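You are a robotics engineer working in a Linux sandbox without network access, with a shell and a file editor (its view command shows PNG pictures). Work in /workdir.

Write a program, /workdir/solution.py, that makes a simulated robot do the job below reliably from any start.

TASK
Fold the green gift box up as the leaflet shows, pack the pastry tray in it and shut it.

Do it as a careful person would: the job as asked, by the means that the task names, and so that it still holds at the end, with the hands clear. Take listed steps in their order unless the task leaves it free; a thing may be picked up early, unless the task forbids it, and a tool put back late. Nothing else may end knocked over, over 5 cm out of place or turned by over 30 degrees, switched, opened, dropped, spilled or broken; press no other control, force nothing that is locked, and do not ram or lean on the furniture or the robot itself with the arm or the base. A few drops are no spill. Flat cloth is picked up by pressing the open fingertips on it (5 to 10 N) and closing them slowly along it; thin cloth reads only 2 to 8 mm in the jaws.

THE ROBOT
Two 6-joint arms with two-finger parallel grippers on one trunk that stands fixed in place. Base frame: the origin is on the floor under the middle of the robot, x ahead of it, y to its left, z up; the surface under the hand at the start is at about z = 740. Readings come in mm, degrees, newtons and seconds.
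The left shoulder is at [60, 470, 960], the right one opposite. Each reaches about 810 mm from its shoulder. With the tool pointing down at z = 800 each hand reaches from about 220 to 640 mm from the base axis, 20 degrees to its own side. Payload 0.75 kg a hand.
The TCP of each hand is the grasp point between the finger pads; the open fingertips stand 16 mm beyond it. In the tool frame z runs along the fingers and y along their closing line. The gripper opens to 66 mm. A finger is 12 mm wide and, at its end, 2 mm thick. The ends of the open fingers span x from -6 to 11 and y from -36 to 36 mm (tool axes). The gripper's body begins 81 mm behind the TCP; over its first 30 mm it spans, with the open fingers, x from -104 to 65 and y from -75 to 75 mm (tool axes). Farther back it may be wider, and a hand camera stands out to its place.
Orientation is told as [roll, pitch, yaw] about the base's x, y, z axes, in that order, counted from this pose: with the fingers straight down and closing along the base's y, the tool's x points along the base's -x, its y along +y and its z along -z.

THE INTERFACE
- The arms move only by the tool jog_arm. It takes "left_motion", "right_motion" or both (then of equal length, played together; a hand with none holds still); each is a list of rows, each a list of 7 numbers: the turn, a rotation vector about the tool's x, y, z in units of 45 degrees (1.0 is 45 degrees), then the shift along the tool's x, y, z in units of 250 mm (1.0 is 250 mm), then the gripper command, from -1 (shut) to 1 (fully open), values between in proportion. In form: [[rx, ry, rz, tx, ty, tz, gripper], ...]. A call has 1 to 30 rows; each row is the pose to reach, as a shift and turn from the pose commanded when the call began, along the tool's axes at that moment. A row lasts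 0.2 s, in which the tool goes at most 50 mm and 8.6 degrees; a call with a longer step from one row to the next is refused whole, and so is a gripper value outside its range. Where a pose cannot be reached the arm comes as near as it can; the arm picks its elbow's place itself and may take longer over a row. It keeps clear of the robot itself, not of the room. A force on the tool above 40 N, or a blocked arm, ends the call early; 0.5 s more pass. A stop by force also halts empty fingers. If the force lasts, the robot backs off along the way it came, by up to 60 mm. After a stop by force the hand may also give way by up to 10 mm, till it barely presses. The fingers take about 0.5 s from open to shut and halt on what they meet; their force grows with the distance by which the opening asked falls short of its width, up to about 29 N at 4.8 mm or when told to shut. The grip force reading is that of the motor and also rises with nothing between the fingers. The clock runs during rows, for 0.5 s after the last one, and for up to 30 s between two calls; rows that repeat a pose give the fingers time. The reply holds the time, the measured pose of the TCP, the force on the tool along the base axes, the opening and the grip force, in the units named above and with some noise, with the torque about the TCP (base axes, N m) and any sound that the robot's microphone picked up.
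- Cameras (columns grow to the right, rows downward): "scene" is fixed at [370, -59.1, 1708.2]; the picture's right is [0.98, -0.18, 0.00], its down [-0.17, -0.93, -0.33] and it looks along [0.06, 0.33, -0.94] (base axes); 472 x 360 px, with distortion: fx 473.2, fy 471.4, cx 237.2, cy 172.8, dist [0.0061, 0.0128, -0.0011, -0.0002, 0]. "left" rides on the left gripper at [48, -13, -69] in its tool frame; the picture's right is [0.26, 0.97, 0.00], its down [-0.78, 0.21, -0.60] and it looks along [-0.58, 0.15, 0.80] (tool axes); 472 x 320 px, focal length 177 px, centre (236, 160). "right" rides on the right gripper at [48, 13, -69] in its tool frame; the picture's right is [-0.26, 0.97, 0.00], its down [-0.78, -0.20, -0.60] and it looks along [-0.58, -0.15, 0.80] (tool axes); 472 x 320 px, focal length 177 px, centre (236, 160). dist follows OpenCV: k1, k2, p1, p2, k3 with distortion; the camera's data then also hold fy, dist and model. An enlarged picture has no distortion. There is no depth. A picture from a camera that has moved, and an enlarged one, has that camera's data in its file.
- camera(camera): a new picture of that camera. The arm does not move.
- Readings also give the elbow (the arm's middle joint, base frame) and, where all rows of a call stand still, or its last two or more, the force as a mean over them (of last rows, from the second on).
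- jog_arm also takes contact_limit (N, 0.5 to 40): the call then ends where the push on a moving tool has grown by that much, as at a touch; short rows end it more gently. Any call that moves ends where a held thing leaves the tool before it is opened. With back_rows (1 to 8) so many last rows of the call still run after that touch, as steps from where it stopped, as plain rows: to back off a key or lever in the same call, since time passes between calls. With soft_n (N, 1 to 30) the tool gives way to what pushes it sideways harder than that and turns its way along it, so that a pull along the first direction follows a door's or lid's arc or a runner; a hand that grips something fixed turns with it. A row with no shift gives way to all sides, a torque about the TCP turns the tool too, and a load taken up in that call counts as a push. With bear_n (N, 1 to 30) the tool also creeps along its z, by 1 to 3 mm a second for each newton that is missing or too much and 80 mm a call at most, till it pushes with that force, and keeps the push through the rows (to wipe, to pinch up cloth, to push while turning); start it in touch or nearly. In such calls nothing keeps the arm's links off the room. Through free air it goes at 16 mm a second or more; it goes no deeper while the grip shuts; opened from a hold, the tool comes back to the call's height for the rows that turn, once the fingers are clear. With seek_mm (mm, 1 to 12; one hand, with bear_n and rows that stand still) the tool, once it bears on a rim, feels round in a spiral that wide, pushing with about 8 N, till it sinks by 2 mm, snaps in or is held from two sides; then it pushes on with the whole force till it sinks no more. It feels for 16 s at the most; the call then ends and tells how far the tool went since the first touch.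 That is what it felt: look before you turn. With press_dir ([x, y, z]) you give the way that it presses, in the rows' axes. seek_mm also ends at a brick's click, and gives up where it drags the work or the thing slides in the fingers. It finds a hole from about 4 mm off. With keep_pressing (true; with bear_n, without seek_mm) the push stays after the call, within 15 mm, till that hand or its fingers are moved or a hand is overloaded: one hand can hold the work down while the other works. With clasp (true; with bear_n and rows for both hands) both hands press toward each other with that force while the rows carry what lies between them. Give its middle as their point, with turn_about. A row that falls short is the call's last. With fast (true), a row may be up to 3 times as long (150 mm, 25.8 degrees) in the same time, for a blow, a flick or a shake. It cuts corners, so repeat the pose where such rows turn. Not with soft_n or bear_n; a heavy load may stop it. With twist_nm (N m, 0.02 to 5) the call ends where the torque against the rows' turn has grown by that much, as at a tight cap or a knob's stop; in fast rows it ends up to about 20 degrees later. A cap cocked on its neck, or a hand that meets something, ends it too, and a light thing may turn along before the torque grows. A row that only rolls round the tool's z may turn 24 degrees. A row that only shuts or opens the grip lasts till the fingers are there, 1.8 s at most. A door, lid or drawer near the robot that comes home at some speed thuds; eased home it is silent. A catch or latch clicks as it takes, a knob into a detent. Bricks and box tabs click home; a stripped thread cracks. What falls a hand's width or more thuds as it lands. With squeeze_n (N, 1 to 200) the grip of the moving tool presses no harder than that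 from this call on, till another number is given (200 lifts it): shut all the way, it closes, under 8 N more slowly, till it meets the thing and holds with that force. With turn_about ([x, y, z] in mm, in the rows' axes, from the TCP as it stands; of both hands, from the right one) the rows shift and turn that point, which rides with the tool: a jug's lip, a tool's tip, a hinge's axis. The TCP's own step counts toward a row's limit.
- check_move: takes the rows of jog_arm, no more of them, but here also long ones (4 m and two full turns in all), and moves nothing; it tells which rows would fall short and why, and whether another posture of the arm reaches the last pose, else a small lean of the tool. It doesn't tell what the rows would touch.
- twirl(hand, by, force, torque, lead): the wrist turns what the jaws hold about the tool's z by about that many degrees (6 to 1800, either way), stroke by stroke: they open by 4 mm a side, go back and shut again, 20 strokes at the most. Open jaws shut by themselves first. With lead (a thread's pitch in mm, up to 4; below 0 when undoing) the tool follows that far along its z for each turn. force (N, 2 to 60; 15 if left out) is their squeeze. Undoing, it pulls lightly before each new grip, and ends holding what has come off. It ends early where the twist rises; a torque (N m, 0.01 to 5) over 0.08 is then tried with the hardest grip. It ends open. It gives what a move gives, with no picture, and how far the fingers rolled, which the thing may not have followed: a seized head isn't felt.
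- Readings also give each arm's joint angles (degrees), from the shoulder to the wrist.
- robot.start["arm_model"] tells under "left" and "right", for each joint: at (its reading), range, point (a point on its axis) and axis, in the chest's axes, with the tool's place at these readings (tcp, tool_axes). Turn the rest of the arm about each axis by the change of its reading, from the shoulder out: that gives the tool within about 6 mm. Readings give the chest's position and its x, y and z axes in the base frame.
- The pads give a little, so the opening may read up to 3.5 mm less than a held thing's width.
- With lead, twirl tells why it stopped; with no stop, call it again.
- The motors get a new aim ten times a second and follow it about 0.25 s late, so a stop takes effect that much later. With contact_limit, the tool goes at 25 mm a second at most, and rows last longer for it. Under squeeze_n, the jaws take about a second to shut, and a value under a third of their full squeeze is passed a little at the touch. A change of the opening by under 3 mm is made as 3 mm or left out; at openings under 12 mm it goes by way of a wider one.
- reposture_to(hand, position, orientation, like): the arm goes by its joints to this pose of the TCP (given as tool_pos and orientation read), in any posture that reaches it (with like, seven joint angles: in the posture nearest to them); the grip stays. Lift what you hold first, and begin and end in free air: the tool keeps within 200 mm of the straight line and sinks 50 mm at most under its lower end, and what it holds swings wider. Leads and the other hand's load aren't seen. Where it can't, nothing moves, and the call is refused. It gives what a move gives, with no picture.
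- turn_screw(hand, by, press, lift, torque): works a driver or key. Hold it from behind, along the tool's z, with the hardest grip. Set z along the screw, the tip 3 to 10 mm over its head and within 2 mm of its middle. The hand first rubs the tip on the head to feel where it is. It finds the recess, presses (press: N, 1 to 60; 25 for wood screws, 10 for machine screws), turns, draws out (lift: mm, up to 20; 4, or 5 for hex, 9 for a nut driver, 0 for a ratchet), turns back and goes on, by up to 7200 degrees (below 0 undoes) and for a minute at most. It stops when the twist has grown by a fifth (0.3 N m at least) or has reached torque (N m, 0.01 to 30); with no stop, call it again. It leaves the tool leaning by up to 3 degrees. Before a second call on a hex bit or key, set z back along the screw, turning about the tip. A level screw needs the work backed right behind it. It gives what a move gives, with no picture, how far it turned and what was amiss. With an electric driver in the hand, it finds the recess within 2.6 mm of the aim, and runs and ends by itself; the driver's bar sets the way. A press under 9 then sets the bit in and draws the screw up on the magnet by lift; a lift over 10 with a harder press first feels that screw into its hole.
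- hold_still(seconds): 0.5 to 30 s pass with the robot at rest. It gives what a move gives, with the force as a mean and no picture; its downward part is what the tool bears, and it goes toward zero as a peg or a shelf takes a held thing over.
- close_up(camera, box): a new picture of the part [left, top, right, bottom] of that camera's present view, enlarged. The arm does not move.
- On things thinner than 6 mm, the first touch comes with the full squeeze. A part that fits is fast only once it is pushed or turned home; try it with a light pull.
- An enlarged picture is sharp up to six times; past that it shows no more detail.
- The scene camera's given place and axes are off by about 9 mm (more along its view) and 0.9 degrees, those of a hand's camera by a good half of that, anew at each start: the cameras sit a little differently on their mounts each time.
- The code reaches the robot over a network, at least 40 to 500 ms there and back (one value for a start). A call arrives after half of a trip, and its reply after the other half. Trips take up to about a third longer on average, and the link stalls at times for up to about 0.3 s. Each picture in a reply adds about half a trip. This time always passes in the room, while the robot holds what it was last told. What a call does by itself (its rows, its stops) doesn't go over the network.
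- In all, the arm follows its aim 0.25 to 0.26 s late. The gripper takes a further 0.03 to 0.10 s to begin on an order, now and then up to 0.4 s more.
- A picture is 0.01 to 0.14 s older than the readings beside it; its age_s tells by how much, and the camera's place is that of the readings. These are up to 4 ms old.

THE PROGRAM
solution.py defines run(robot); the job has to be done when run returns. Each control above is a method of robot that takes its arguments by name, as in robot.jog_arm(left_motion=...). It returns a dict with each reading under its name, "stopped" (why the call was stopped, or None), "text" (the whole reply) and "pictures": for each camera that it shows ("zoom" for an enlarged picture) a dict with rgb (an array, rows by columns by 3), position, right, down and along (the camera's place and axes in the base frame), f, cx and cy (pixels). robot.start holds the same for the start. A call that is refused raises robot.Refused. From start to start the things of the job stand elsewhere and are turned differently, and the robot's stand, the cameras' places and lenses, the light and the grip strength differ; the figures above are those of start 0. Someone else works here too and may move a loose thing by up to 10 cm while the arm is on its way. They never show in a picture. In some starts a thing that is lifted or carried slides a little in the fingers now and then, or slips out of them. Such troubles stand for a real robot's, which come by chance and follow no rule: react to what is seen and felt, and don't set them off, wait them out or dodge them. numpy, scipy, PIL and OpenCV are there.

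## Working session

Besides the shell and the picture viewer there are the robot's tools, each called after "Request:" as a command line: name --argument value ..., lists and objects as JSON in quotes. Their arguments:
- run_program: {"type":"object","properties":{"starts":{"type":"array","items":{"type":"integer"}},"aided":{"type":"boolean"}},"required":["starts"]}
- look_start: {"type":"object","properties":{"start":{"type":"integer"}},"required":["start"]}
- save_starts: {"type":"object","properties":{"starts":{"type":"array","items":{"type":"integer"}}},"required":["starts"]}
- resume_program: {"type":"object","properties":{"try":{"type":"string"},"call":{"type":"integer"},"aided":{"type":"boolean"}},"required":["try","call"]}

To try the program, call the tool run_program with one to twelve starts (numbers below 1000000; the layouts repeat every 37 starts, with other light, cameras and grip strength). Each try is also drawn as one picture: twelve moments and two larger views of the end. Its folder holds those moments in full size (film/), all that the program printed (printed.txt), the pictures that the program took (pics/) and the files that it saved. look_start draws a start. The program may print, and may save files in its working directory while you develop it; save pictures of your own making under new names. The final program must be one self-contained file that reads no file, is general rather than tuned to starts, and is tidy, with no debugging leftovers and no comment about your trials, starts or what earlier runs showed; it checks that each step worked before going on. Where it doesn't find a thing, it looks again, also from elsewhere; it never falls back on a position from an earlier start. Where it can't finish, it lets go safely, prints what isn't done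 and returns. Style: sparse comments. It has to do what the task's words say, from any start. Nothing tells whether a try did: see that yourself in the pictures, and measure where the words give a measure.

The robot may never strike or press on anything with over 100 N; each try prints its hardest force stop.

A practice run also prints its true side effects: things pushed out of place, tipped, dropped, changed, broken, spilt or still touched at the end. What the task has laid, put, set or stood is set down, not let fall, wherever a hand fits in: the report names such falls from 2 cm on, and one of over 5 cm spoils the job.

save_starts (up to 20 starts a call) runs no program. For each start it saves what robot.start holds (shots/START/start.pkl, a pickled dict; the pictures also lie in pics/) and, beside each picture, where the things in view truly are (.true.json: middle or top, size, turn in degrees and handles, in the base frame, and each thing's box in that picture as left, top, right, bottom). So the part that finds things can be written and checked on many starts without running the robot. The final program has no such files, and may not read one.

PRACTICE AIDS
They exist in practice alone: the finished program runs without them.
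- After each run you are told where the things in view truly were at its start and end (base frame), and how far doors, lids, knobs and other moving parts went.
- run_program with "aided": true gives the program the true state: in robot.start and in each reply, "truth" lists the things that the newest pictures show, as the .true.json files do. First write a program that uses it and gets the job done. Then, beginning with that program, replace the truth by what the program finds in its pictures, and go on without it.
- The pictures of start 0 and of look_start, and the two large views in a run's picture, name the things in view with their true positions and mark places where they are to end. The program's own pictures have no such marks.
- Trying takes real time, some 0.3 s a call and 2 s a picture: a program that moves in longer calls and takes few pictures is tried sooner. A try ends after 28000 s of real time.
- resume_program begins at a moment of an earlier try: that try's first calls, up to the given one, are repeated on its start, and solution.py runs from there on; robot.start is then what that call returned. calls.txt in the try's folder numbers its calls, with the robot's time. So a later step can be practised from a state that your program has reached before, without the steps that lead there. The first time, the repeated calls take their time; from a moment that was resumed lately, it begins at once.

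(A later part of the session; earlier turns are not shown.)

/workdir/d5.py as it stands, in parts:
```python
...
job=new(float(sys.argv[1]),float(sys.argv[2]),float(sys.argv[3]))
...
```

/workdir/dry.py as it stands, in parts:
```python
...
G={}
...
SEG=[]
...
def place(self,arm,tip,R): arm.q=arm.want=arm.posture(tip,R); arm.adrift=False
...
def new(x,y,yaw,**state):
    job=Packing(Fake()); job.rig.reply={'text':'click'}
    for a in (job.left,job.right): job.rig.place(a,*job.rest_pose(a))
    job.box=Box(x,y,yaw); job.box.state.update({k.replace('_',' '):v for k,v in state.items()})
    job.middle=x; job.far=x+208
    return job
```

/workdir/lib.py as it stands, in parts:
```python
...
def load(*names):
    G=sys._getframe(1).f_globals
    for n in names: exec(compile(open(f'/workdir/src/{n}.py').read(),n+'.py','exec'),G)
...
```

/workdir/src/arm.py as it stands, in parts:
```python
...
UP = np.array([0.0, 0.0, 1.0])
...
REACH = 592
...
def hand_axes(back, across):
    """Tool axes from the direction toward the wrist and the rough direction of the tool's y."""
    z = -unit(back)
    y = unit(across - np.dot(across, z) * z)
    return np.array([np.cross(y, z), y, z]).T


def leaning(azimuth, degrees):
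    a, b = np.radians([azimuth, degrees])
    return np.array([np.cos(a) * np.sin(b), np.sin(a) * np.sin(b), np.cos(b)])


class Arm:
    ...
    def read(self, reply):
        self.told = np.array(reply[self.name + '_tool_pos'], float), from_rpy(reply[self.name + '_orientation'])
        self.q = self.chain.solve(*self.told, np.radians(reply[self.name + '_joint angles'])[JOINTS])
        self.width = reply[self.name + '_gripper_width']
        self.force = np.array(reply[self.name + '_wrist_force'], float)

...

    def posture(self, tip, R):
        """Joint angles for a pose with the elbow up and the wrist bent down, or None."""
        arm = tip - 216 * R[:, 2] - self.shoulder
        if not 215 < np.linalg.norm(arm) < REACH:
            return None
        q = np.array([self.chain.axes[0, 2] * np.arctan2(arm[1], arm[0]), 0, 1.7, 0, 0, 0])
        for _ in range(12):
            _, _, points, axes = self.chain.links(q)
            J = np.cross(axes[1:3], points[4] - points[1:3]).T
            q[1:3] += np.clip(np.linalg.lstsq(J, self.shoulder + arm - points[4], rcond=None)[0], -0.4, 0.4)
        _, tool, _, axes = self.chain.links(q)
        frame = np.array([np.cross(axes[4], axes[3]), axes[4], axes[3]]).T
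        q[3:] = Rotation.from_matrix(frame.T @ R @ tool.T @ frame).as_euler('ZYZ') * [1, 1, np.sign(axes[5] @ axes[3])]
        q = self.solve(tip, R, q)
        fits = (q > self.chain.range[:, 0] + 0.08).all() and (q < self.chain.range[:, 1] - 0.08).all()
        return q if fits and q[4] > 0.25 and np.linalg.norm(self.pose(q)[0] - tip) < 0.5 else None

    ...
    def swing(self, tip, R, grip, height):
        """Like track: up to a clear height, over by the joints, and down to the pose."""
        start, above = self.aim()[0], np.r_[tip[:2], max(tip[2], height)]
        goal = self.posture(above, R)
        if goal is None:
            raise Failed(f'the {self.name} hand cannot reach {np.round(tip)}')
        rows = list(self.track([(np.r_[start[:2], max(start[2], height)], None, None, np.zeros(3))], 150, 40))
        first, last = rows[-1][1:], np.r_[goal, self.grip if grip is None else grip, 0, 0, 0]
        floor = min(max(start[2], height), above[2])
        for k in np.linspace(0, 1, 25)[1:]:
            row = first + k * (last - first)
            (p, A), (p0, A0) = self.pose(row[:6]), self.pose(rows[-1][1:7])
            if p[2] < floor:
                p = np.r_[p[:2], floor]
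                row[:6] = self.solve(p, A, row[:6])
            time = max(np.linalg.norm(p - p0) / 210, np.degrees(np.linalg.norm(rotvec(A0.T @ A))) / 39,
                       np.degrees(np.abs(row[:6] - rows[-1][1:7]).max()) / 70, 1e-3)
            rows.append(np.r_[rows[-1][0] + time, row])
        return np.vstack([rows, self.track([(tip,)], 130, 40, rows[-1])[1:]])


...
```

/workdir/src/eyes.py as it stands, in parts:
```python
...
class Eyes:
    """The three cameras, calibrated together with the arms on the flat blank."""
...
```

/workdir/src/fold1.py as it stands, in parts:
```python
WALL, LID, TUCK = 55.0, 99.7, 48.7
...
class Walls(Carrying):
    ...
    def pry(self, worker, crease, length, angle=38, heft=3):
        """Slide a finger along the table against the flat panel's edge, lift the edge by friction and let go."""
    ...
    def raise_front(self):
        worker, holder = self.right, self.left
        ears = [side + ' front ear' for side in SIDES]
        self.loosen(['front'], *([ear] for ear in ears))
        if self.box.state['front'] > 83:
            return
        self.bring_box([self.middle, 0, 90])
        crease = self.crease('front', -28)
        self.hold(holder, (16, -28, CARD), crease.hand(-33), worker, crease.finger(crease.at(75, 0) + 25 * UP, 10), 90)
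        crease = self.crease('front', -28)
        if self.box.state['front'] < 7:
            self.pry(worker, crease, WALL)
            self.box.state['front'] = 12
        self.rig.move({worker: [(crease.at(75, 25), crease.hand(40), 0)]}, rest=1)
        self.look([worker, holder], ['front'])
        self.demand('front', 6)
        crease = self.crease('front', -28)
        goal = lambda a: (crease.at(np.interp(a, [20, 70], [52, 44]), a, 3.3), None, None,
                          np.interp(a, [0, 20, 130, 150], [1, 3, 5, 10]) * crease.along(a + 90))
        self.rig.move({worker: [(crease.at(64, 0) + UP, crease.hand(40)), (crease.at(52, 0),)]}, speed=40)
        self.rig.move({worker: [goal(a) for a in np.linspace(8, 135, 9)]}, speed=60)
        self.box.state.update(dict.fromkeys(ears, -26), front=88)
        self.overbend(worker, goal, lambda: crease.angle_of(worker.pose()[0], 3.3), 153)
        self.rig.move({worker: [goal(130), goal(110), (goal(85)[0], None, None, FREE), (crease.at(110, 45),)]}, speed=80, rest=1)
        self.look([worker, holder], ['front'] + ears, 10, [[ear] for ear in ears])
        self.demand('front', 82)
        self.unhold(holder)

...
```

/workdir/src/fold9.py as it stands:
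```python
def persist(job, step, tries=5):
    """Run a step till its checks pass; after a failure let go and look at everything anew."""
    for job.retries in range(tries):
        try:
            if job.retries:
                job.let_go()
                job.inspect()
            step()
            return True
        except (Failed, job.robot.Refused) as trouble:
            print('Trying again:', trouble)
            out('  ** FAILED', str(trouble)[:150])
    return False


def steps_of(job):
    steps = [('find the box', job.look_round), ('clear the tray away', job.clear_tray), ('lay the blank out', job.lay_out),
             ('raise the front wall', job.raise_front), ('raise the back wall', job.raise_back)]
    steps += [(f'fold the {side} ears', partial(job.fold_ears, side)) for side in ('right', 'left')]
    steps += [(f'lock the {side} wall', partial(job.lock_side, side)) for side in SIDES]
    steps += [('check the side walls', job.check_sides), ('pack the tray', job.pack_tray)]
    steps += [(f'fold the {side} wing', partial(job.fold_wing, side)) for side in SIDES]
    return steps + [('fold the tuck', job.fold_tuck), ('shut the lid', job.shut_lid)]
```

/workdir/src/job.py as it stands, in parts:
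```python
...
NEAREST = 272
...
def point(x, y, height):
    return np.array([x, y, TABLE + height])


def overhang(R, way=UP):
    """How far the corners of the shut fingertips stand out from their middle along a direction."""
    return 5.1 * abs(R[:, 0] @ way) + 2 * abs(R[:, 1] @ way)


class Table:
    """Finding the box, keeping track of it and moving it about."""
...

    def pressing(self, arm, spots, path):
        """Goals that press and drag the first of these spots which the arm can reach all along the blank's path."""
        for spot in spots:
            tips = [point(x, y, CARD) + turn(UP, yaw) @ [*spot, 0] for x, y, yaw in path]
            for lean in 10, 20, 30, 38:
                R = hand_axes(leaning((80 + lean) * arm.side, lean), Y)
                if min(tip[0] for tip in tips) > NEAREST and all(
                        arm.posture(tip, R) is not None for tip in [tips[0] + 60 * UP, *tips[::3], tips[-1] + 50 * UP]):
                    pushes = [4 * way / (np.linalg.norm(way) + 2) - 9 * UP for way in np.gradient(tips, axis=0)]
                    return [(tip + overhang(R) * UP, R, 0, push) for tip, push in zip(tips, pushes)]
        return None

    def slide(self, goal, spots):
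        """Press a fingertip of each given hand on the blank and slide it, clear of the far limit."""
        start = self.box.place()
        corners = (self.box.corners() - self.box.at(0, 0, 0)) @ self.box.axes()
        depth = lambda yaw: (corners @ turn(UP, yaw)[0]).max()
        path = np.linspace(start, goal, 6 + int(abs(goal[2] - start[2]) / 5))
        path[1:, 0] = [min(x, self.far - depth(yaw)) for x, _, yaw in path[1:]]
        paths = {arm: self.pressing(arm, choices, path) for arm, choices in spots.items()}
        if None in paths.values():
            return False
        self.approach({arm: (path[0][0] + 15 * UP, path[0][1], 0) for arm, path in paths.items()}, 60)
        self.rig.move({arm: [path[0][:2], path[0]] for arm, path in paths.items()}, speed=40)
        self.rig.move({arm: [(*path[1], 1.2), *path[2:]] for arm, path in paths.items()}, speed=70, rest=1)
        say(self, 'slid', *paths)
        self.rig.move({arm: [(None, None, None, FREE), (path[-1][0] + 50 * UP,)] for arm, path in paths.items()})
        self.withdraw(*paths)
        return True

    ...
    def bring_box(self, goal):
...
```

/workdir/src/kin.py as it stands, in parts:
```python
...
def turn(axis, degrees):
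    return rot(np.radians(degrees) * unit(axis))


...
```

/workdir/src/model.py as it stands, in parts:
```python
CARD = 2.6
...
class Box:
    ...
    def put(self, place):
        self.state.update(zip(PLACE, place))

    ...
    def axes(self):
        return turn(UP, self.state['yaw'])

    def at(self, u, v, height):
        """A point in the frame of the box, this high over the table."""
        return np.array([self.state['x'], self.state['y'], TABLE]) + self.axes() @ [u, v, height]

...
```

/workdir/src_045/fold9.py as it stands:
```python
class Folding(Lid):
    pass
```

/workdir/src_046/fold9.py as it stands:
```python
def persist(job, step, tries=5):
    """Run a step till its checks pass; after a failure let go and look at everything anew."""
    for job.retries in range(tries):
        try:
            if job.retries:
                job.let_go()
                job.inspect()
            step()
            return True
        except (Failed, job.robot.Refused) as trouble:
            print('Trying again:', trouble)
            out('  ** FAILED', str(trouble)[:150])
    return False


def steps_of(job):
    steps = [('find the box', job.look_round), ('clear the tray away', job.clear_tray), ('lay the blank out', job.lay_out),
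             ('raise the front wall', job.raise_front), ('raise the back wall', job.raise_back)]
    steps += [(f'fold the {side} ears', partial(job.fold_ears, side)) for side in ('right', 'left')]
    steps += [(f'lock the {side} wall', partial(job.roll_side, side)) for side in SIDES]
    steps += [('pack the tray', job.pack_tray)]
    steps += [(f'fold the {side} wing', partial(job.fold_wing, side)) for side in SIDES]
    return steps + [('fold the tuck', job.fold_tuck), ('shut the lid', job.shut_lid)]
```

```bash
cd /workdir && python3 - <<'E'
s=open('src/job.py').read()
a=s.index('    def pressing'); b=s.index('    def slide(')
s=s[:a]+'''    def pressing(self, arm, spots, path):
        """Goals that press and drag the first of these spots which the arm can reach all along the blank's path."""
        leans = [hand_axes(leaning((80 + lean) * arm.side, lean), Y) for lean in (10, 17, 24, 31, 38)]
        for spot in spots:
            tips, goals = [point(x, y, CARD) + turn(UP, yaw) @ [*spot, 0] for x, y, yaw in path], []
            for tip, way in zip(tips, np.gradient(tips, axis=0)):
                R = next((R for R in leans if all(arm.posture(tip + height * UP, R) is not None for height in (0, 60))), None)
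                if R is None or tip[0] < NEAREST:
                    break
                goals.append((tip + overhang(R) * UP, R, 0, 4 * way / (np.linalg.norm(way) + 2) - 9 * UP))
            else:
                return goals
        return None

'''+s[b:]
open('src/job.py','w').write(s)
s=open('src/arm.py').read()
s=s.replace("def posture(self, tip, R):","def posture(self, tip, R, slack=0):").replace("< REACH:","< REACH + 4 * slack:").replace("q[4] > 0.25 and","q[4] > 0.25 - 0.1 * slack and")
s=s.replace("goal = self.posture(above, R)","goal = self.posture(above, R, 1)")
open('src/arm.py','w').write(s)
E
./mk.sh e; cat dry.py d5.py geo.py | head -150
```

```text
"""Offline dry run: posture quality and hand clearances along the planned tracks."""
import pickle, numpy as np, subprocess, sys
from scipy.spatial import ConvexHull
src=''.join(open(f'src/{n}.py').read()+'\n\n' for n in 'kin model see fing arm eyes tray job'.split())
import glob
src+=''.join(open(f).read()+'\n\n' for f in sorted(glob.glob('src/fold*.py')))
G={}
exec(compile(src,'prog','exec'),G)
globals().update({k:v for k,v in G.items() if not k.startswith('__')})
np.set_printoptions(precision=1,suppress=True,linewidth=200)
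def boxpts(x,y,z): return np.array([[a,b,c] for a in x for b in y for c in z],float)
FING=np.vstack([boxpts((-2.5,8.5),(0,2),(16.4,)),boxpts((-30,34),(4,26),(-50,)),boxpts((-25,25),(7,27),(-81,))])
RIGID=[boxpts((-35,35),(-75,75),(-81,-105)),boxpts((-104,-45),(-25,25),(-100,-145)),boxpts((30,65),(-35,35),(-60,-110)),boxpts((-45,45),(-42,42),(-105,-220))]
def surf(P,n=7):
    H=ConvexHull(P); w=np.array([[i,j,n-i-j] for i in range(n+1) for j in range(n+1-i)])/n
    return np.unique(np.vstack([w@P[s] for s in H.simplices]).round(2),axis=0), H.equations
FS=[surf(FING),surf(FING*[1,-1,1])]; RS=[surf(P) for P in RIGID]
def parts(tip,R,w):
    o=tip-R@TIP; out=[]
    for (P,E),s in zip(FS+RS,[1,-1,0,0,0,0]):
        t=o+R[:,1]*s*w/2; out.append((P@R.T+t,E,R,t))
    return out
NAMES=['f+','f-','rail','cam','side','wrist']
def dist(part,pts):
    _,E,R,t=part
    return (((pts-t)@R)@E[:,:3].T+E[:,3]).max(1).min()
def hands(a,b):
    return min((max(dist(p,q[0]),dist(q,p[0])),NAMES[i]+'/'+NAMES[j]) for i,p in enumerate(a) for j,q in enumerate(b))
import cv2
def panel_points(box,step=4):
    out={}
    for name,(R,t) in box.frames().items():
        o=PANELS[name][3]; lo,hi=o.min(0),o.max(0)
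        g=np.array([[u,v,0] for u in np.arange(lo[0],hi[0],step) for v in np.arange(lo[1],hi[1],step) if cv2.pointPolygonTest(o[:,:2].astype(np.float32),(float(u),float(v)),False)>=0]+list(RIM[OWNER==list(PANELS).index(name)]))
        out[name]=g@R.T+t
    return out
def to_box(a,box,skip=()):
    P=panel_points(box); r=[]
    for n,p in P.items():
        if n in skip: continue
        d,k=min((dist(q,p)-1.3,NAMES[i]) for i,q in enumerate(a)); r.append((round(d),n,k))
    return [x for x in sorted(r)[:4] if x[0]<15]
class Fake:
    class Refused(Exception): pass
    def __init__(s,n=3): s.start=pickle.load(open(f'shots/{n}/start.pkl','rb'))
    def hold_still(s,seconds): return None
SEG=[]
def play(self,tracks,rest=0,**o):
    n=max(2,int(max(t[-1,0] for t in tracks.values())/0.2)); self.clock+=n*0.2+0.2*rest+0.65
    for k in np.linspace(0,1,n):
        for arm,t in tracks.items():
            row=np.array([np.interp(k*t[-1,0],t[:,0],c) for c in t.T]); arm.q=arm.want=row[1:7]; arm.grip=arm.width=row[7]; arm.push=row[8:]
        ps={a:parts(*a.pose(),a.width) for a in self.arms.values()}
        d=hands(*ps.values())
        for arm in tracks:
            tip,R=arm.pose(); lim=np.degrees(np.minimum(arm.q-arm.chain.range[:,0],arm.chain.range[:,1]-arm.q))
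            SEG.append((arm.name[0],np.degrees(arm.q[4]),np.linalg.norm(tip-216*R[:,2]-arm.shoulder),lim.min(),d,min(p[0][:,2].min() for p in ps[arm][2:])-TABLE,int(lim.argmin())))
def place(self,arm,tip,R): arm.q=arm.want=arm.posture(tip,R); arm.adrift=False
def say(job,label,*arms):
    s='%5.1f %s'%(job.rig.clock,label)
    for n in 'lr':
        S=[x for x in SEG if x[0]==n]
        if S: s+=' | %s q4 %.0f reach %.0f lim %.0f(j%d) low %.0f'%(n,min(x[1] for x in S),max(x[2] for x in S),*min((x[3],x[6]) for x in S),min(x[5] for x in S))
    if SEG: s+=' | hands %.0f %s'%min(x[4] for x in SEG)
    SEG.clear(); print(s)
def click(self): self._c=getattr(self,'_c',0)+1; return self._c
Rig.clicks=property(click,lambda s,v:None)
Rig.play=play; Rig.place=place; Rig.take=lambda self,r:{'text':''}; Rig.clock=0
G['say']=say; G['out']=print; G['TRACE']=lambda r:None
Table.look=lambda *a,**k:None; Table.locate=lambda *a:None; Packing.tray_is_in=lambda *a:True
def new(x,y,yaw,**state):
    job=Packing(Fake()); job.rig.reply={'text':'click'}
    for a in (job.left,job.right): job.rig.place(a,*job.rest_pose(a))
    job.box=Box(x,y,yaw); job.box.state.update({k.replace('_',' '):v for k,v in state.items()})
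    job.middle=x; job.far=x+208
    return job
from dry import *
job=new(float(sys.argv[1]),float(sys.argv[2]),float(sys.argv[3]))
for k,(name,step) in enumerate(steps_of(job)):
    if k<3 or k in (9,10): continue
    print('##',name)
    if k==7: job.box.state['back']=82
    if k==8: job.box.state['back']=88
    step()
import json,pickle,numpy as np,collections
np.set_printoptions(precision=1,suppress=True,linewidth=200)
acc=collections.defaultdict(list)
for i in range(37):
    T={}
    for c in ['scene','left','right']:
        for t in json.load(open(f'shots/{i}/pics/000_{c}.true.json'))['things']: T[t['name']]=t
    b=T['green gift box']; c=np.array(b['centre']); 
    ax=None
    a=np.radians(b['yaw']+90)
    R=np.array([[np.cos(a),-np.sin(a),0],[np.sin(a),np.cos(a),0],[0,0,1]])
    p=T.get('pastry tray',{})
    print(i,b['centre'],b['yaw']+90,b['size'],'tray',p.get('centre'),p.get('yaw'),p.get('size'),[k for k in T if 'box' not in k and 'tray' not in k])
    for k,t in T.items():
        if 'pivot' in t:
            acc[k].append(np.r_[R.T@(np.array(t['centre'])-c),R.T@(np.array(t['pivot'])-c),R.T@np.array(t['axis']), R.T@(np.array(t['handles'][0])-c) if 'handles' in t else [0,0,0],t['shut_open']])
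for k,v in sorted(acc.items()):
    v=np.array(v);print(k[15:].ljust(20),len(v),v.mean(0),v.std(0).max().round(1))
```

```bash
cd /workdir && cat > d10.py <<'E'
from dry import *
import dry, json, time
rng=np.random.default_rng(int(sys.argv[1]))
G['say']=lambda *a:None
old=Table.slide
def slide(self,goal,spots):
    start=self.box.place(); t=time.time()
    ok=old(self,goal,spots)
    if ok:
        corners=(self.box.corners()-self.box.at(0,0,0))@self.box.axes()
        g=np.array(goal,float); g[0]=min(g[0],self.far-(corners@turn(UP,g[2])[0]).max())
        k=rng.uniform(.75,1); self.box.put(start+k*(g-start)+rng.normal(0,[7,7,2])); self.log.append('%d:%s'%(len(spots),self.box.place().round().astype(int).tolist()))
    return ok
Table.slide=slide
for i in range(37):
    T={t['name']:t for c in ['scene','left','right'] for t in json.load(open(f'shots/{i}/pics/000_{c}.true.json'))['things']}
    b=T['green gift box']; job=new(*b['centre'][:2],b['yaw']+90); job.log=[]
    xs=job.box.corners()[:,0]; job.middle=np.clip((xs.min()+xs.max())/2-30,345,372); job.far=max(xs.max()-4,job.middle+208)
    if len(sys.argv)>2: job.box.put(job.box.place()+[rng.uniform(-30,40),rng.uniform(-90,90),rng.uniform(-20,20)])
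    for a in job.left,job.right: a.errors=rng.normal(0,1,15)*Eyes.ARM_SPREAD*.7
    p0=job.box.place().round(); SEG.clear(); t=time.time()
    try: job.bring_box([job.middle,0,90]); r='ok'
    except Failed as e: r='FAILED '+str(e)
    S=SEG or [(0,99,0,99,(99,''),99)]
    bad=r!='ok' or len(job.log)>4 or min(x[1] for x in S)<10 or min(x[4] for x in S)[0]<10
    if bad or i%9==0: print(i,p0,r,len(job.log),'q4 %.0f hands %.0f'%(min(x[1] for x in S),min(x[4] for x in S)[0]),'%.0fs'%(time.time()-t),job.log if bad else '',flush=True)
E
(timeout 560 python3 d10.py 0 > /tmp/a.txt &  timeout 560 python3 d10.py 1 x > /tmp/b.txt; wait); cat /tmp/a.txt; echo; cat /tmp/b.txt
```

```text
0 [371. 242. -26.] ok 3 q4 27 hands 103 1s 
9 [243. 219.  -4.] ok 2 q4 20 hands 74 1s 
18 [312. 271.  -3.] ok 3 q4 28 hands 95 1s 
27 [401. 152.   5.] ok 3 q4 26 hands 103 1s 
36 [260.  96.  -1.] ok 2 q4 24 hands 96 1s 

0 [377. 323. -40.] ok 3 q4 27 hands 83 1s 
9 [233. 257. -15.] ok 3 q4 28 hands 35 1s 
18 [309. 335. -11.] ok 3 q4 30 hands 62 1s 
27 [414.  66.  23.] ok 1 q4 28 hands 103 1s 
36 [246.   7.  -6.] ok 2 q4 29 hands 28 1s 
```

```bash
cd /workdir && TRAY=1 ./lg 051_start24 12 45 | cut -c1-150; ./lg 051_start24 125 260 | cut -c1-170 | grep -v "located\|survey\|misfit"; grep -h -A1 "pried" runs/05[01]*/log.txt | grep -v "^--" | sed -E 's/tray [-0-9,]+ y[-0-9]+ t[0-9]+//; s/box [-0-9,]+ y[-0-9]+ t[0-9]+//; s/  +/ /g' | grep -o "pried.*\]\| F=[0-9]*\| tuck=[0-9]*\|look" | tr '\n' ' ' | sed 's/pried/\n/g' | grep -v "148\|149\|150\|147\|146\|151" | cut -c1-130
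```

```text
== runs/051_start24
 30 located | 292,196 y21 tray 295,-269,754 y9 t0 | est 287,194 y21 
 tray [293 -271 9] 0.77316016
 tray [292 -272 9] 0.8348075
 tray [292 -271 9] 0.8214593
 38 at tray r[-166 -435 15] e[-0 0 0] F[1 0 4] w66 | 292,196 y21 tray 295,-269,754 y9 t0 
 41 gripped r[-167 -435 14 ] e[-1 -0 -1 ] F[3 3 3] w55 | 292,196 y21 tray 296,-270,754 y9 t0 
== runs/051_start24
128 look 395 0.88 | 347,4 y89 | est 345,4 y89 
132 holding l[14 -28 2] e[-1 -0 -1] F[2 2 11] w0 | 347,4 y89 
135 bearing r[-73 -28 5] e[0 -0 -0] F[-19 8 5] w66 | 347,4 y89 
138 pried r[-66 -29 31] e[-4 -1 -7] F[-13 1 -6] w66 | 348,5 y90 F=28
141 look 403 0.86 | 348,5 y90 F=8 | est 345,5 y89 F=6
 ** FAILED the front panel stands at only 6 degrees
160 look 679 0.93 | 348,5 y90 F=8 | est 345,5 y89 F=7
165 look 407 0.86 | 348,5 y90 F=8 | est 346,5 y89 F=7
170 holding l[13 -27 2] e[-2 0 -1] F[0 0 11] w0 | 348,5 y90 F=8
173 bearing r[-71 -28 5] e[2 -0 -0] F[-20 9 5] w66 | 348,6 y90 F=8
176 pried r[-57 -30 33] e[1 -2 -4] F[-11 0 -4] w66 | 349,7 y90 F=39
179 look 399 0.85 | 349,7 y90 F=16 | est 347,7 y90 F=13
192 held 155 156 r[-11 -27 22] e[1 0 -0] F[-8 4 10] w0 | 350,8 y90 RFe=-54 LFe=-54 F=154
195 look 421 0.81 | 350,8 y90 RFe=-27 LFe=-27 | est 348,8 y90 F=95 LFe=-26 RFe=-30
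## 4 raise the back wall t=199
201 look 364 0.82 | 351,7 y90 LFe=-27 | est 348,7 y90 F=95 LFe=-26 RFe=-30
205 holding r[146 4 5 ] e[0 4 -0] F[3 -1 13] w0 | 351,6 y90
209 bearing l[222 -1 5] e[-0 -1 -0] F[12 4 5] w66 | 351,6 y91
211 pried l[200 0 36] e[-11 0 1] F[4 -1 -7] w65 | 350,5 y90 tuck=2
218 look 359 0.78 | 351,6 y90 RFe=-27 LFe=-27 tuck=2 | est 349,6 y90 F=95 tuck=12 LFe=-26 RFe=-30
223 holding r[-13 -0 2] e[-2 -0 -0] F[0 -1 12] w0 | 351,6 y90 RFe=-27 LFe=-27 F=79 tuck=2
223 look 323 0.80 | 351,6 y90 RFe=-27 LFe=-27 F=79 tuck=2 | est 349,6 y90 F=95 tuck=2 LFe=-26 RFe=-30
 ** FAILED the tuck panel stands at only 2 degrees
242 look 716 0.90 | 351,5 y90 RFe=-27 LFe=-27 F=79 tuck=2 | est 349,5 y90 F=79 tuck=2 LFe=-27 LBe=-3 RFe=-26
251 look 369 0.84 | 351,5 y90 RFe=-27 F=79 tuck=2 | est 349,6 y90 F=79 tuck=2 LFe=-27 LBe=-3 RFe=-26
256 holding r[146 2 5] e[0 2 -0] F[1 -1 12] w0 | 351,4 y90 F=79 tuck=2
259 bearing l[220 -2 6] e[-1 -2 1] F[13 4 9] w66 | 350,4 y90 F=79 tuck=2

 r[-66.5 -30.9 31.1] e[-4.1 -2.9 -8.6] F[-11 1 -5]  F=28 look  F=8  F=7 
 l[202.8 1.2 36.1] e[-7.8 1.2 1.4] F[ 1 0 -5]  F=89  tuck=9 look  F=89  tuck=9  F=93  tuck=12 
 r[-17.2 142.2 48.5] e[ 0.8 -4.3 -3.1] F[-1 3 -5]  F=88 look  F=88  F=88  tuck=3 
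 r[-68.1 -29.4 28.3] e[ -6.3 -1.4 -11.1] F[-12 2 -7]  F=25 look  F=7  F=9 
 l[212.8 -1.2 30.1] e[ 3.4 -1.2 -3.7] F[12 1 -6]  F=88  tuck=30 look  F=88  tuck=9  F=89  tuck=12 
 r[-65.8 -31.5 30.7] e[-3.9 -3.5 -8.6] F[-13 2 -5]  F=28 look  F=9  F=6 
 l[213.4 -2.1 33.6] e[ 1.6 -2.1 -2.1] F[10 1 -6]  F=89  tuck=34 look  F=89  tuck=12  F=90  tuck=12 
 r[-67.3 -32. 31.6] e[-4.8 -4. -8.3] F[-12 2 -6]  F=28 look  F=8  F=9 
 l[214. -1.6 30.5] e[ 3.7 -1.6 -4. ] F[13 1 -5]  F=90  tuck=30 look  F=90  tuck=9  F=91  tuck=12 
 r[-15.2 142.3 50.3] e[ 2.8 -4.7 -2. ] F[ 0 4 -4]  F=86 look  F=86  F=86  tuck=5 
 r[-65.1 -31. 30.4] e[-4.1 -3. -8.4] F[-11 0 -5]  F=27 look  F=8  F=10 
 l[212.3 -0.9 30.1] e[ 3.3 -0.9 -3.4] F[12 2 -6]  F=88  tuck=29 look  F=88  tuck=9  F=90  tuck=12 
 r[-19.2 145. 52.5] e[-1.2 -1.5 0.8] F[ 0 6 -1]  F=83 look  F=83  F=83  tuck=4 
 r[-66.2 -32.5 30.3] e[-4.8 -4.5 -8.7] F[-12 1 -7]  F=27 look  F=8  F=8 
 l[212.9 -1.7 32.3] e[ 2. -1.7 -2.6] F[12 1 -5]  F=91  tuck=33 look  F=91  tuck=11  F=92  tuck=12 
 r[-66. -29.6 31.4] e[-4.8 -1.6 -7.4] F[-13 1 -6]  F=28 look  F=8  F=6 
 r[-57.7 -30.8 33.2] e[ 1.5 -2.8 -4.1] F[-11 0 -4]  F=39 look  F=16  F=13 
 l[200. 0.6 36.9] e[-11.6 0.6 1.3] F[ 4 -1 -7]  F=90  tuck=2 look  F=90  tuck=2  F=95  tuck=12 
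 l[212.6 -2.9 30.8] e[ 2.1 -2.9 -2.1] F[11 0 -5]  F=79  tuck=32 look  F=79  tuck=11  F=79  tuck=12 
```

```bash
cd /workdir && TRAY=1 ./lg 051_start20 | awk '/## 10/,/## 11/' | sed -E 's/ [LR][tioFB]e?=-?[0-9]+//g' | cut -c1-200; TRAY=1 ./lg 050_start14 | awk '/## 1 /,/## 2/' | cut -c1-200;  TRAY=1 ./lg 051_start20 | awk '/## 1 /,/## 2/' | cut -c1-200; grep -h "over box\|set down" runs/05[01]*/log.txt | sed -E 's/ [A-Za-z]+=-?[0-9]+//g' | cut -c1-170
```

```text
## 10 pack the tray t=422
 tray [479 -335 92] 0.7726583
 tray [479 -335 92] 0.7951896
434 at tray r[-95 336 16] e[-0 1 1] F[0 0 3] w66 | 383,-4 y181 tray 484,-337,754 y92 t0 lid=-47 tuck=3
437 gripped r[-95 336 15] e[-0 1 0] F[2 0 5] w55 | 383,-4 y181 tray 482,-337,754 y92 t0 lid=-47 tuck=3
 !! stopped in row 5 (right hand): the held thing left the tool; the commanded pose is now the []
 ** FAILED stopped in row 5 (right hand): the held thing left the tool; the commanded pose is now the measured one
457 located | 383,-4 y181 tray 478,-329,754 y92 t0 tuck=3 | est 378,-2 y180 lid=-48 tuck=4
461 look 725 0.98 | 383,-4 y181 tray 478,-329,754 y92 t0 lid=-47 tuck=3 | est 378,-1 y180 lid=-48 tuck=4
 tray [472 -326 92] 0.79451865
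 tray [473 -327 92] 0.77830535
 tray [473 -327 92] 0.7917764
480 at tray r[-89 327 15] e[-0 0 0] F[0 -1 3] w66 | 383,-4 y181 tray 478,-329,754 y92 t0 lid=-47 tuck=3
483 gripped r[-89 327 14] e[0 0 -0] F[-2 0 4] w55 | 383,-4 y181 tray 476,-329,754 y92 t0 lid=-47 tuck=3
488 look 128 0.80 | 383,-4 y181 tray 380,-3,829 y91 t0 lid=-47 tuck=3 | est 378,-2 y180 lid=-48 tuck=4
 tray [373 0 91 ] 0.5153437
488 over box -1 r[4 -1 90] e[0 -1 2] F[9 14 -1] w55 | 383,-4 y181 tray 380,-3,829 y91 t0 lid=-47 tuck=3
493 set down r[2 0 17] e[-0 -0 2] F[-1 -2 4] w55 | 383,-4 y181 tray 380,-4,757 y91 t0 lid=-47 tuck=3
500 look 187 0.95 | 380,-5 y180 tray 376,-5,757 y90 t0 | est 375,-3 y180 lid=-49 tuck=5
 tray [371 -3 90 ] 0.59007114
## 11 fold the left wing t=501
## 1 clear the tray away t=12
 tray [241 -285 248] 0.6654166
 tray [241 -283 250] 0.65988296
 tray [241 -285 250] 0.64358044
 25 at tray r[34 -293 15] e[0 -2 0] F[1 2 3] w66 | 362,-15 y-31 tray 243,-284,754 y-112 t0 
 27 gripped r[32 -292 14] e[-1 -1 -0] F[0 0 6] w58 | 362,-15 y-31 tray 243,-283,754 y-111 t0 
 33 set down r[264 -204 14] e[1 2 1] F[-3 -1 3] w58 | 362,-15 y-31 tray 487,-324,754 y-91 t1 
## 2 lay the blank out t=41
## 1 clear the tray away t=12
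 tray [257 -115 135] 0.66553146
 tray [255 -114 134] 0.66363305
 tray [256 -114 134] 0.6130657
 24 at tray r[-145 -216 15] e[1 0 0] F[0 1 3] w66 | 321,134 y20 tray 259,-122,754 y137 t0 
 27 gripped r[-146 -215 15 ] e[0 0 0 ] F[0 0 4] w56 | 321,134 y20 tray 261,-120,754 y137 t0 
 33 set down r[-7 -497 15] e[1 -1 2] F[0 0 4] w56 | 321,134 y20 tray 484,-337,754 y92 t0 
## 2 lay the blank out t=41
 33.5 set down r[ 264.  -204.5   14.2] e[1.4 2.1 1.5] F[-3 -1  3] w58 | box 362,-15,741 y-31 t0 tray 487,-324,754 y-91 t1 
502.9 over box -1.0 r[ 0.9 -1.7 89.6] e[-2.1 -1.8  1.7] F[10 14  0] w55 | box 381,0,742 y180 t0 tray 382,3,828 y-90 t1
507.7 set down r[ 2.9  0.3 18.2] e[-0.1 -0.7  2.4] F[ 0 -1  3] w55 | box 381,0,741 y180 t0 tray 381,1,757 y-90 t0
 30.9 set down r[-447.4  -64.8   21.2] e[ 0.3 -1.8  7. ] F[ 1 -1 10] w55 | box 395,115,741 y93 t0 tray 480,-330,754 y-90 t0 
481.4 over box 1.0 r[ 2.7 -1.4 92.2] e[-0.3 -1.6  3.7] F[11 17 -2] w55 | box 377,3,742 y179 t0 tray 373,3,828 y-91 t0
485.7 set down r[ 2.7 -1.1 20.7] e[-0.3 -0.1  4.2] F[3 6 5] w55 | box 377,3,741 y179 t0 tray 373,3,757 y-91 t0
 36.0 set down r[ 265.5 -537.7   15.1] e[ 0.2 -1.1  1.6] F[-3  0  6] w55 | box 243,219,741 y-4 t0 tray 476,-332,754 y-90 t0 
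645.4 over box -2.0 r[-0.2  0.4 88.2] e[-3.1  0.4  1.7] F[11 14 -1] w55 | box 380,-8,741 y181 t0 tray 381,-6,828 y-90 t0
650.4 set down r[ 2.2  1.8 17.1] e[-0.8 -0.3  2.5] F[2 4 5] w55 | box 380,-8,741 y181 t0 tray 380,-8,757 y-90 t0
 30.8 set down r[ 459.3 -430.8   15.7] e[2.1 1.1 2.5] F[-3 -1  5] w55 | box 334,278,741 y-33 t0 tray 483,-337,754 y-90 t0 
427.3 over box 0.0 r[ 4.3 -0.6 91.1] e[ 0.5 -0.2  2.6] F[ 9 12  0] w55 | box 381,-3,742 y181 t0 tray 378,-2,830 y-89 t0
431.2 set down r[ 3.5 -1.1 17.7] e[ 0.5 -1.1  1.3] F[6 8 4] w55 | box 381,-3,741 y181 t0 tray 379,-1,757 y-89 t0
 33.2 set down r[  -7.1 -497.3   15.6] e[ 1.7 -1.1  2.6] F[0 0 4] w56 | box 321,134,741 y20 t0 tray 484,-337,754 y92 t0 
488.8 over box -1.0 r[ 4.  -1.4 90.1] e[ 0.9 -1.   2.7] F[ 9 14 -1] w55 | box 383,-4,742 y181 t0 tray 380,-3,829 y91 t0
493.2 set down r[ 2.9  0.2 17.8] e[-0.1 -0.8  2.4] F[-1 -2  4] w55 | box 383,-4,741 y181 t0 tray 380,-4,757 y91 t0
 37.0 set down r[ 107.6 -433.7   18.7] e[ 0.3 -0.5  1.3] F[1 0 5] w55 | box 342,95,741 y4 t0 tray 480,-332,754 y90 t0 
495.9 over box -3.0 r[ 2.4  0.1 91.8] e[-1.2 -0.3  2.5] F[ 9 14 -1] w55 | box 381,-1,741 y180 t0 tray 380,2,829 y90 t0
501.4 set down r[ 2.3  2.1 20.2] e[-0.7 -0.9  3. ] F[1 0 2] w55 | box 381,-1,741 y180 t0 tray 378,-1,757 y91 t0
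 47.2 set down r[  -8.8 -559.1   14.2] e[ 3.2 -0.9  2.1] F[1 1 6] w55 | box 292,196,741 y21 t0 tray 487,-326,754 y90 t1 
548.0 over box -3.0 r[ 2.7  2.5 88.1] e[-0.3  1.   0.4] F[11 16 -1] w55 | box 381,2,742 y180 t0 tray 379,3,827 y90 t0
552.5 set down r[ 3.4  2.1 18.5] e[ 0.4 -0.9  2.8] F[-1 -1  4] w55 | box 381,2,741 y180 t0 tray 379,2,757 y90 t0
 31.4 set down r[ 267.  -540.1   13.5] e[1.2 0.1 1.8] F[1 1 6] w55 | box 243,219,741 y-4 t0 tray 473,-338,754 y-90 t0 
```

```bash
cd /workdir && TRAY=1 ./lg 050_start14 | awk '/## 10/,/## 11/' | sed -E 's/ [LR][tioFB]e?=-?[0-9]+//g' | cut -c1-200 | head -12; python3 - <<'E'
import pickle,numpy as np
for run,t0,t1 in [('051_start20',433,445),('050_start14',440,462),('051_start16',415,428)]:
    D=pickle.load(open(f'/workdir/runs/{run}/log.pkl','rb'))
    print(run)
    for l in D['log']:
        r=l['r']
        if t0<r['time']<t1: print(r['time'],r['right_tool_pos'],r['right_orientation'],r['right_gripper_width'],r['right_grasp_force'],(r['stopped'] or '')[:40], [(t['centre'],t['tilt']) for t in r.get('truth',[]) if t['name']=='pastry tray'])
E
```

```text
## 10 pack the tray t=435
 tray [484 -326 269] 0.8006697
 tray [484 -327 269] 0.7757354
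448 at tray r[-106 324 16] e[-0 0 1] F[0 0 3] w66 | 381,0 y180 tray 487,-324,754 y-91 t0 lid=-47 tuck=3
450 gripped r[-105 324 15] e[-0 0 0] F[1 0 4] w55 | 381,0 y180 tray 488,-324,754 y-91 t0 lid=-47 tuck=3
 !! stopped in row 9 (right hand): the held thing left the tool; the commanded pose is now the []
 ** FAILED stopped in row 9 (right hand): the held thing left the tool; the commanded pose is now the measured one
470 located | 381,0 y180 tray 414,-238,754 y-90 t0 | est 381,-1 y179 lid=-47 tuck=3
475 look 557 0.97 | 381,0 y180 tray 414,-238,754 y-90 t0 lid=-47 tuck=3 | est 381,-1 y179 lid=-47 tuck=3
 tray [410 -240 269] 0.768474
 tray [411 -239 270] 0.8029741
 tray [411 -240 270] 0.7746277
051_start20
434.4 [482.6, -332.3, 772.2] [-1.1, 1.3, 93.7] 66.0 0.1  [([484.0, -337.0, 754.0], 0)]
437.1 [482.3, -332.3, 771.8] [-1.0, 1.3, 93.8] 54.9 7.4  [([482.0, -337.0, 754.0], 0)]
438.1 [480.9, -332.7, 786.7] [-0.8, 1.5, 94.1] 54.9 7.5  [([481.0, -337.0, 768.0], 0)]
440.9 [419.8, -244.7, 790.8] [-1.3, 0.9, 93.1] 24.2 0.1 stopped in row 5 (right hand): the held  [([478.0, -329.0, 754.0], 0)]
443.0 [420.7, -245.3, 790.8] [-1.5, 1.0, 93.4] 66.0 0.1  [([478.0, -329.0, 754.0], 0)]
444.9 [420.8, -245.1, 870.6] [-1.5, 1.1, 92.9] 66.0 0.1  [([478.0, -329.0, 754.0], 0)]
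050_start14
443.7 [484.5, -341.3, 878.5] [-2.9, -0.3, 92.8] 65.7 0.0  [([487.0, -324.0, 754.0], 0)]
445.9 [487.8, -316.9, 800.4] [-3.0, -0.2, 91.8] 65.7 0.0  [([487.0, -324.0, 754.0], 0)]
448.0 [488.5, -316.4, 773.6] [-2.9, -0.2, 91.8] 65.7 0.0  [([487.0, -324.0, 754.0], 0)]
450.7 [488.1, -316.3, 773.3] [-2.9, -0.2, 91.7] 54.7 7.6  [([488.0, -324.0, 754.0], 0)]
451.8 [487.0, -316.5, 787.5] [-2.2, 0.0, 91.6] 54.7 7.6  [([487.0, -324.0, 768.0], 1)]
454.9 [378.7, -174.4, 828.5] [-2.5, -1.0, 92.4] 35.3 0.1 stopped in row 9 (right hand): the held  [([414.0, -238.0, 754.0], 0)]
456.8 [378.8, -173.9, 828.5] [-2.5, -1.2, 92.3] 66.1 0.1  [([414.0, -238.0, 754.0], 0)]
458.7 [378.9, -173.7, 906.5] [-2.4, -1.1, 92.1] 66.1 0.1  [([414.0, -238.0, 754.0], 0)]
460.0 [379.0, -173.6, 907.0] [-2.4, -1.1, 92.1] 66.1 0.0  [([414.0, -238.0, 754.0], 0)]
461.9 [379.2, -173.1, 907.6] [-2.5, -1.2, 92.1] 66.1 0.0  [([414.0, -238.0, 754.0], 0)]
051_start16
415.5 [481.6, -348.4, 876.1] [-0.7, 2.0, 94.0] 65.9 0.0  [([483.0, -337.0, 754.0], 0)]
417.5 [486.2, -332.2, 801.1] [-0.8, 1.7, 94.3] 65.9 0.1  [([483.0, -337.0, 754.0], 0)]
419.2 [484.4, -331.4, 771.6] [-0.6, 1.6, 94.3] 65.9 0.1  [([483.0, -337.0, 754.0], 0)]
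422.0 [483.3, -331.8, 771.1] [-0.3, 1.7, 94.4] 55.0 7.8  [([483.0, -337.0, 754.0], 0)]
422.9 [482.9, -331.5, 785.3] [0.2, 1.9, 94.3] 55.0 7.1  [([483.0, -337.0, 768.0], 1)]
427.3 [378.8, 3.3, 845.8] [-1.9, 1.3, 94.5] 55.0 7.5  [([378.0, -2.0, 830.0], 0)]
```

```bash
cd /workdir && python3 - <<'E'
s=open('src/fold1.py').read()
s=s.replace("self.pry(worker, crease, WALL)\n","self.pry(worker, crease, WALL, 46)\n")
open('src/fold1.py','w').write(s)
s=open('src/fold9.py').read()
s=s.replace("tries=5","tries=7")
open('src/fold9.py','w').write(s)
E
./mk.sh e; rm -rf src_051; cp -r src src_051
```

```text
(no output)
```

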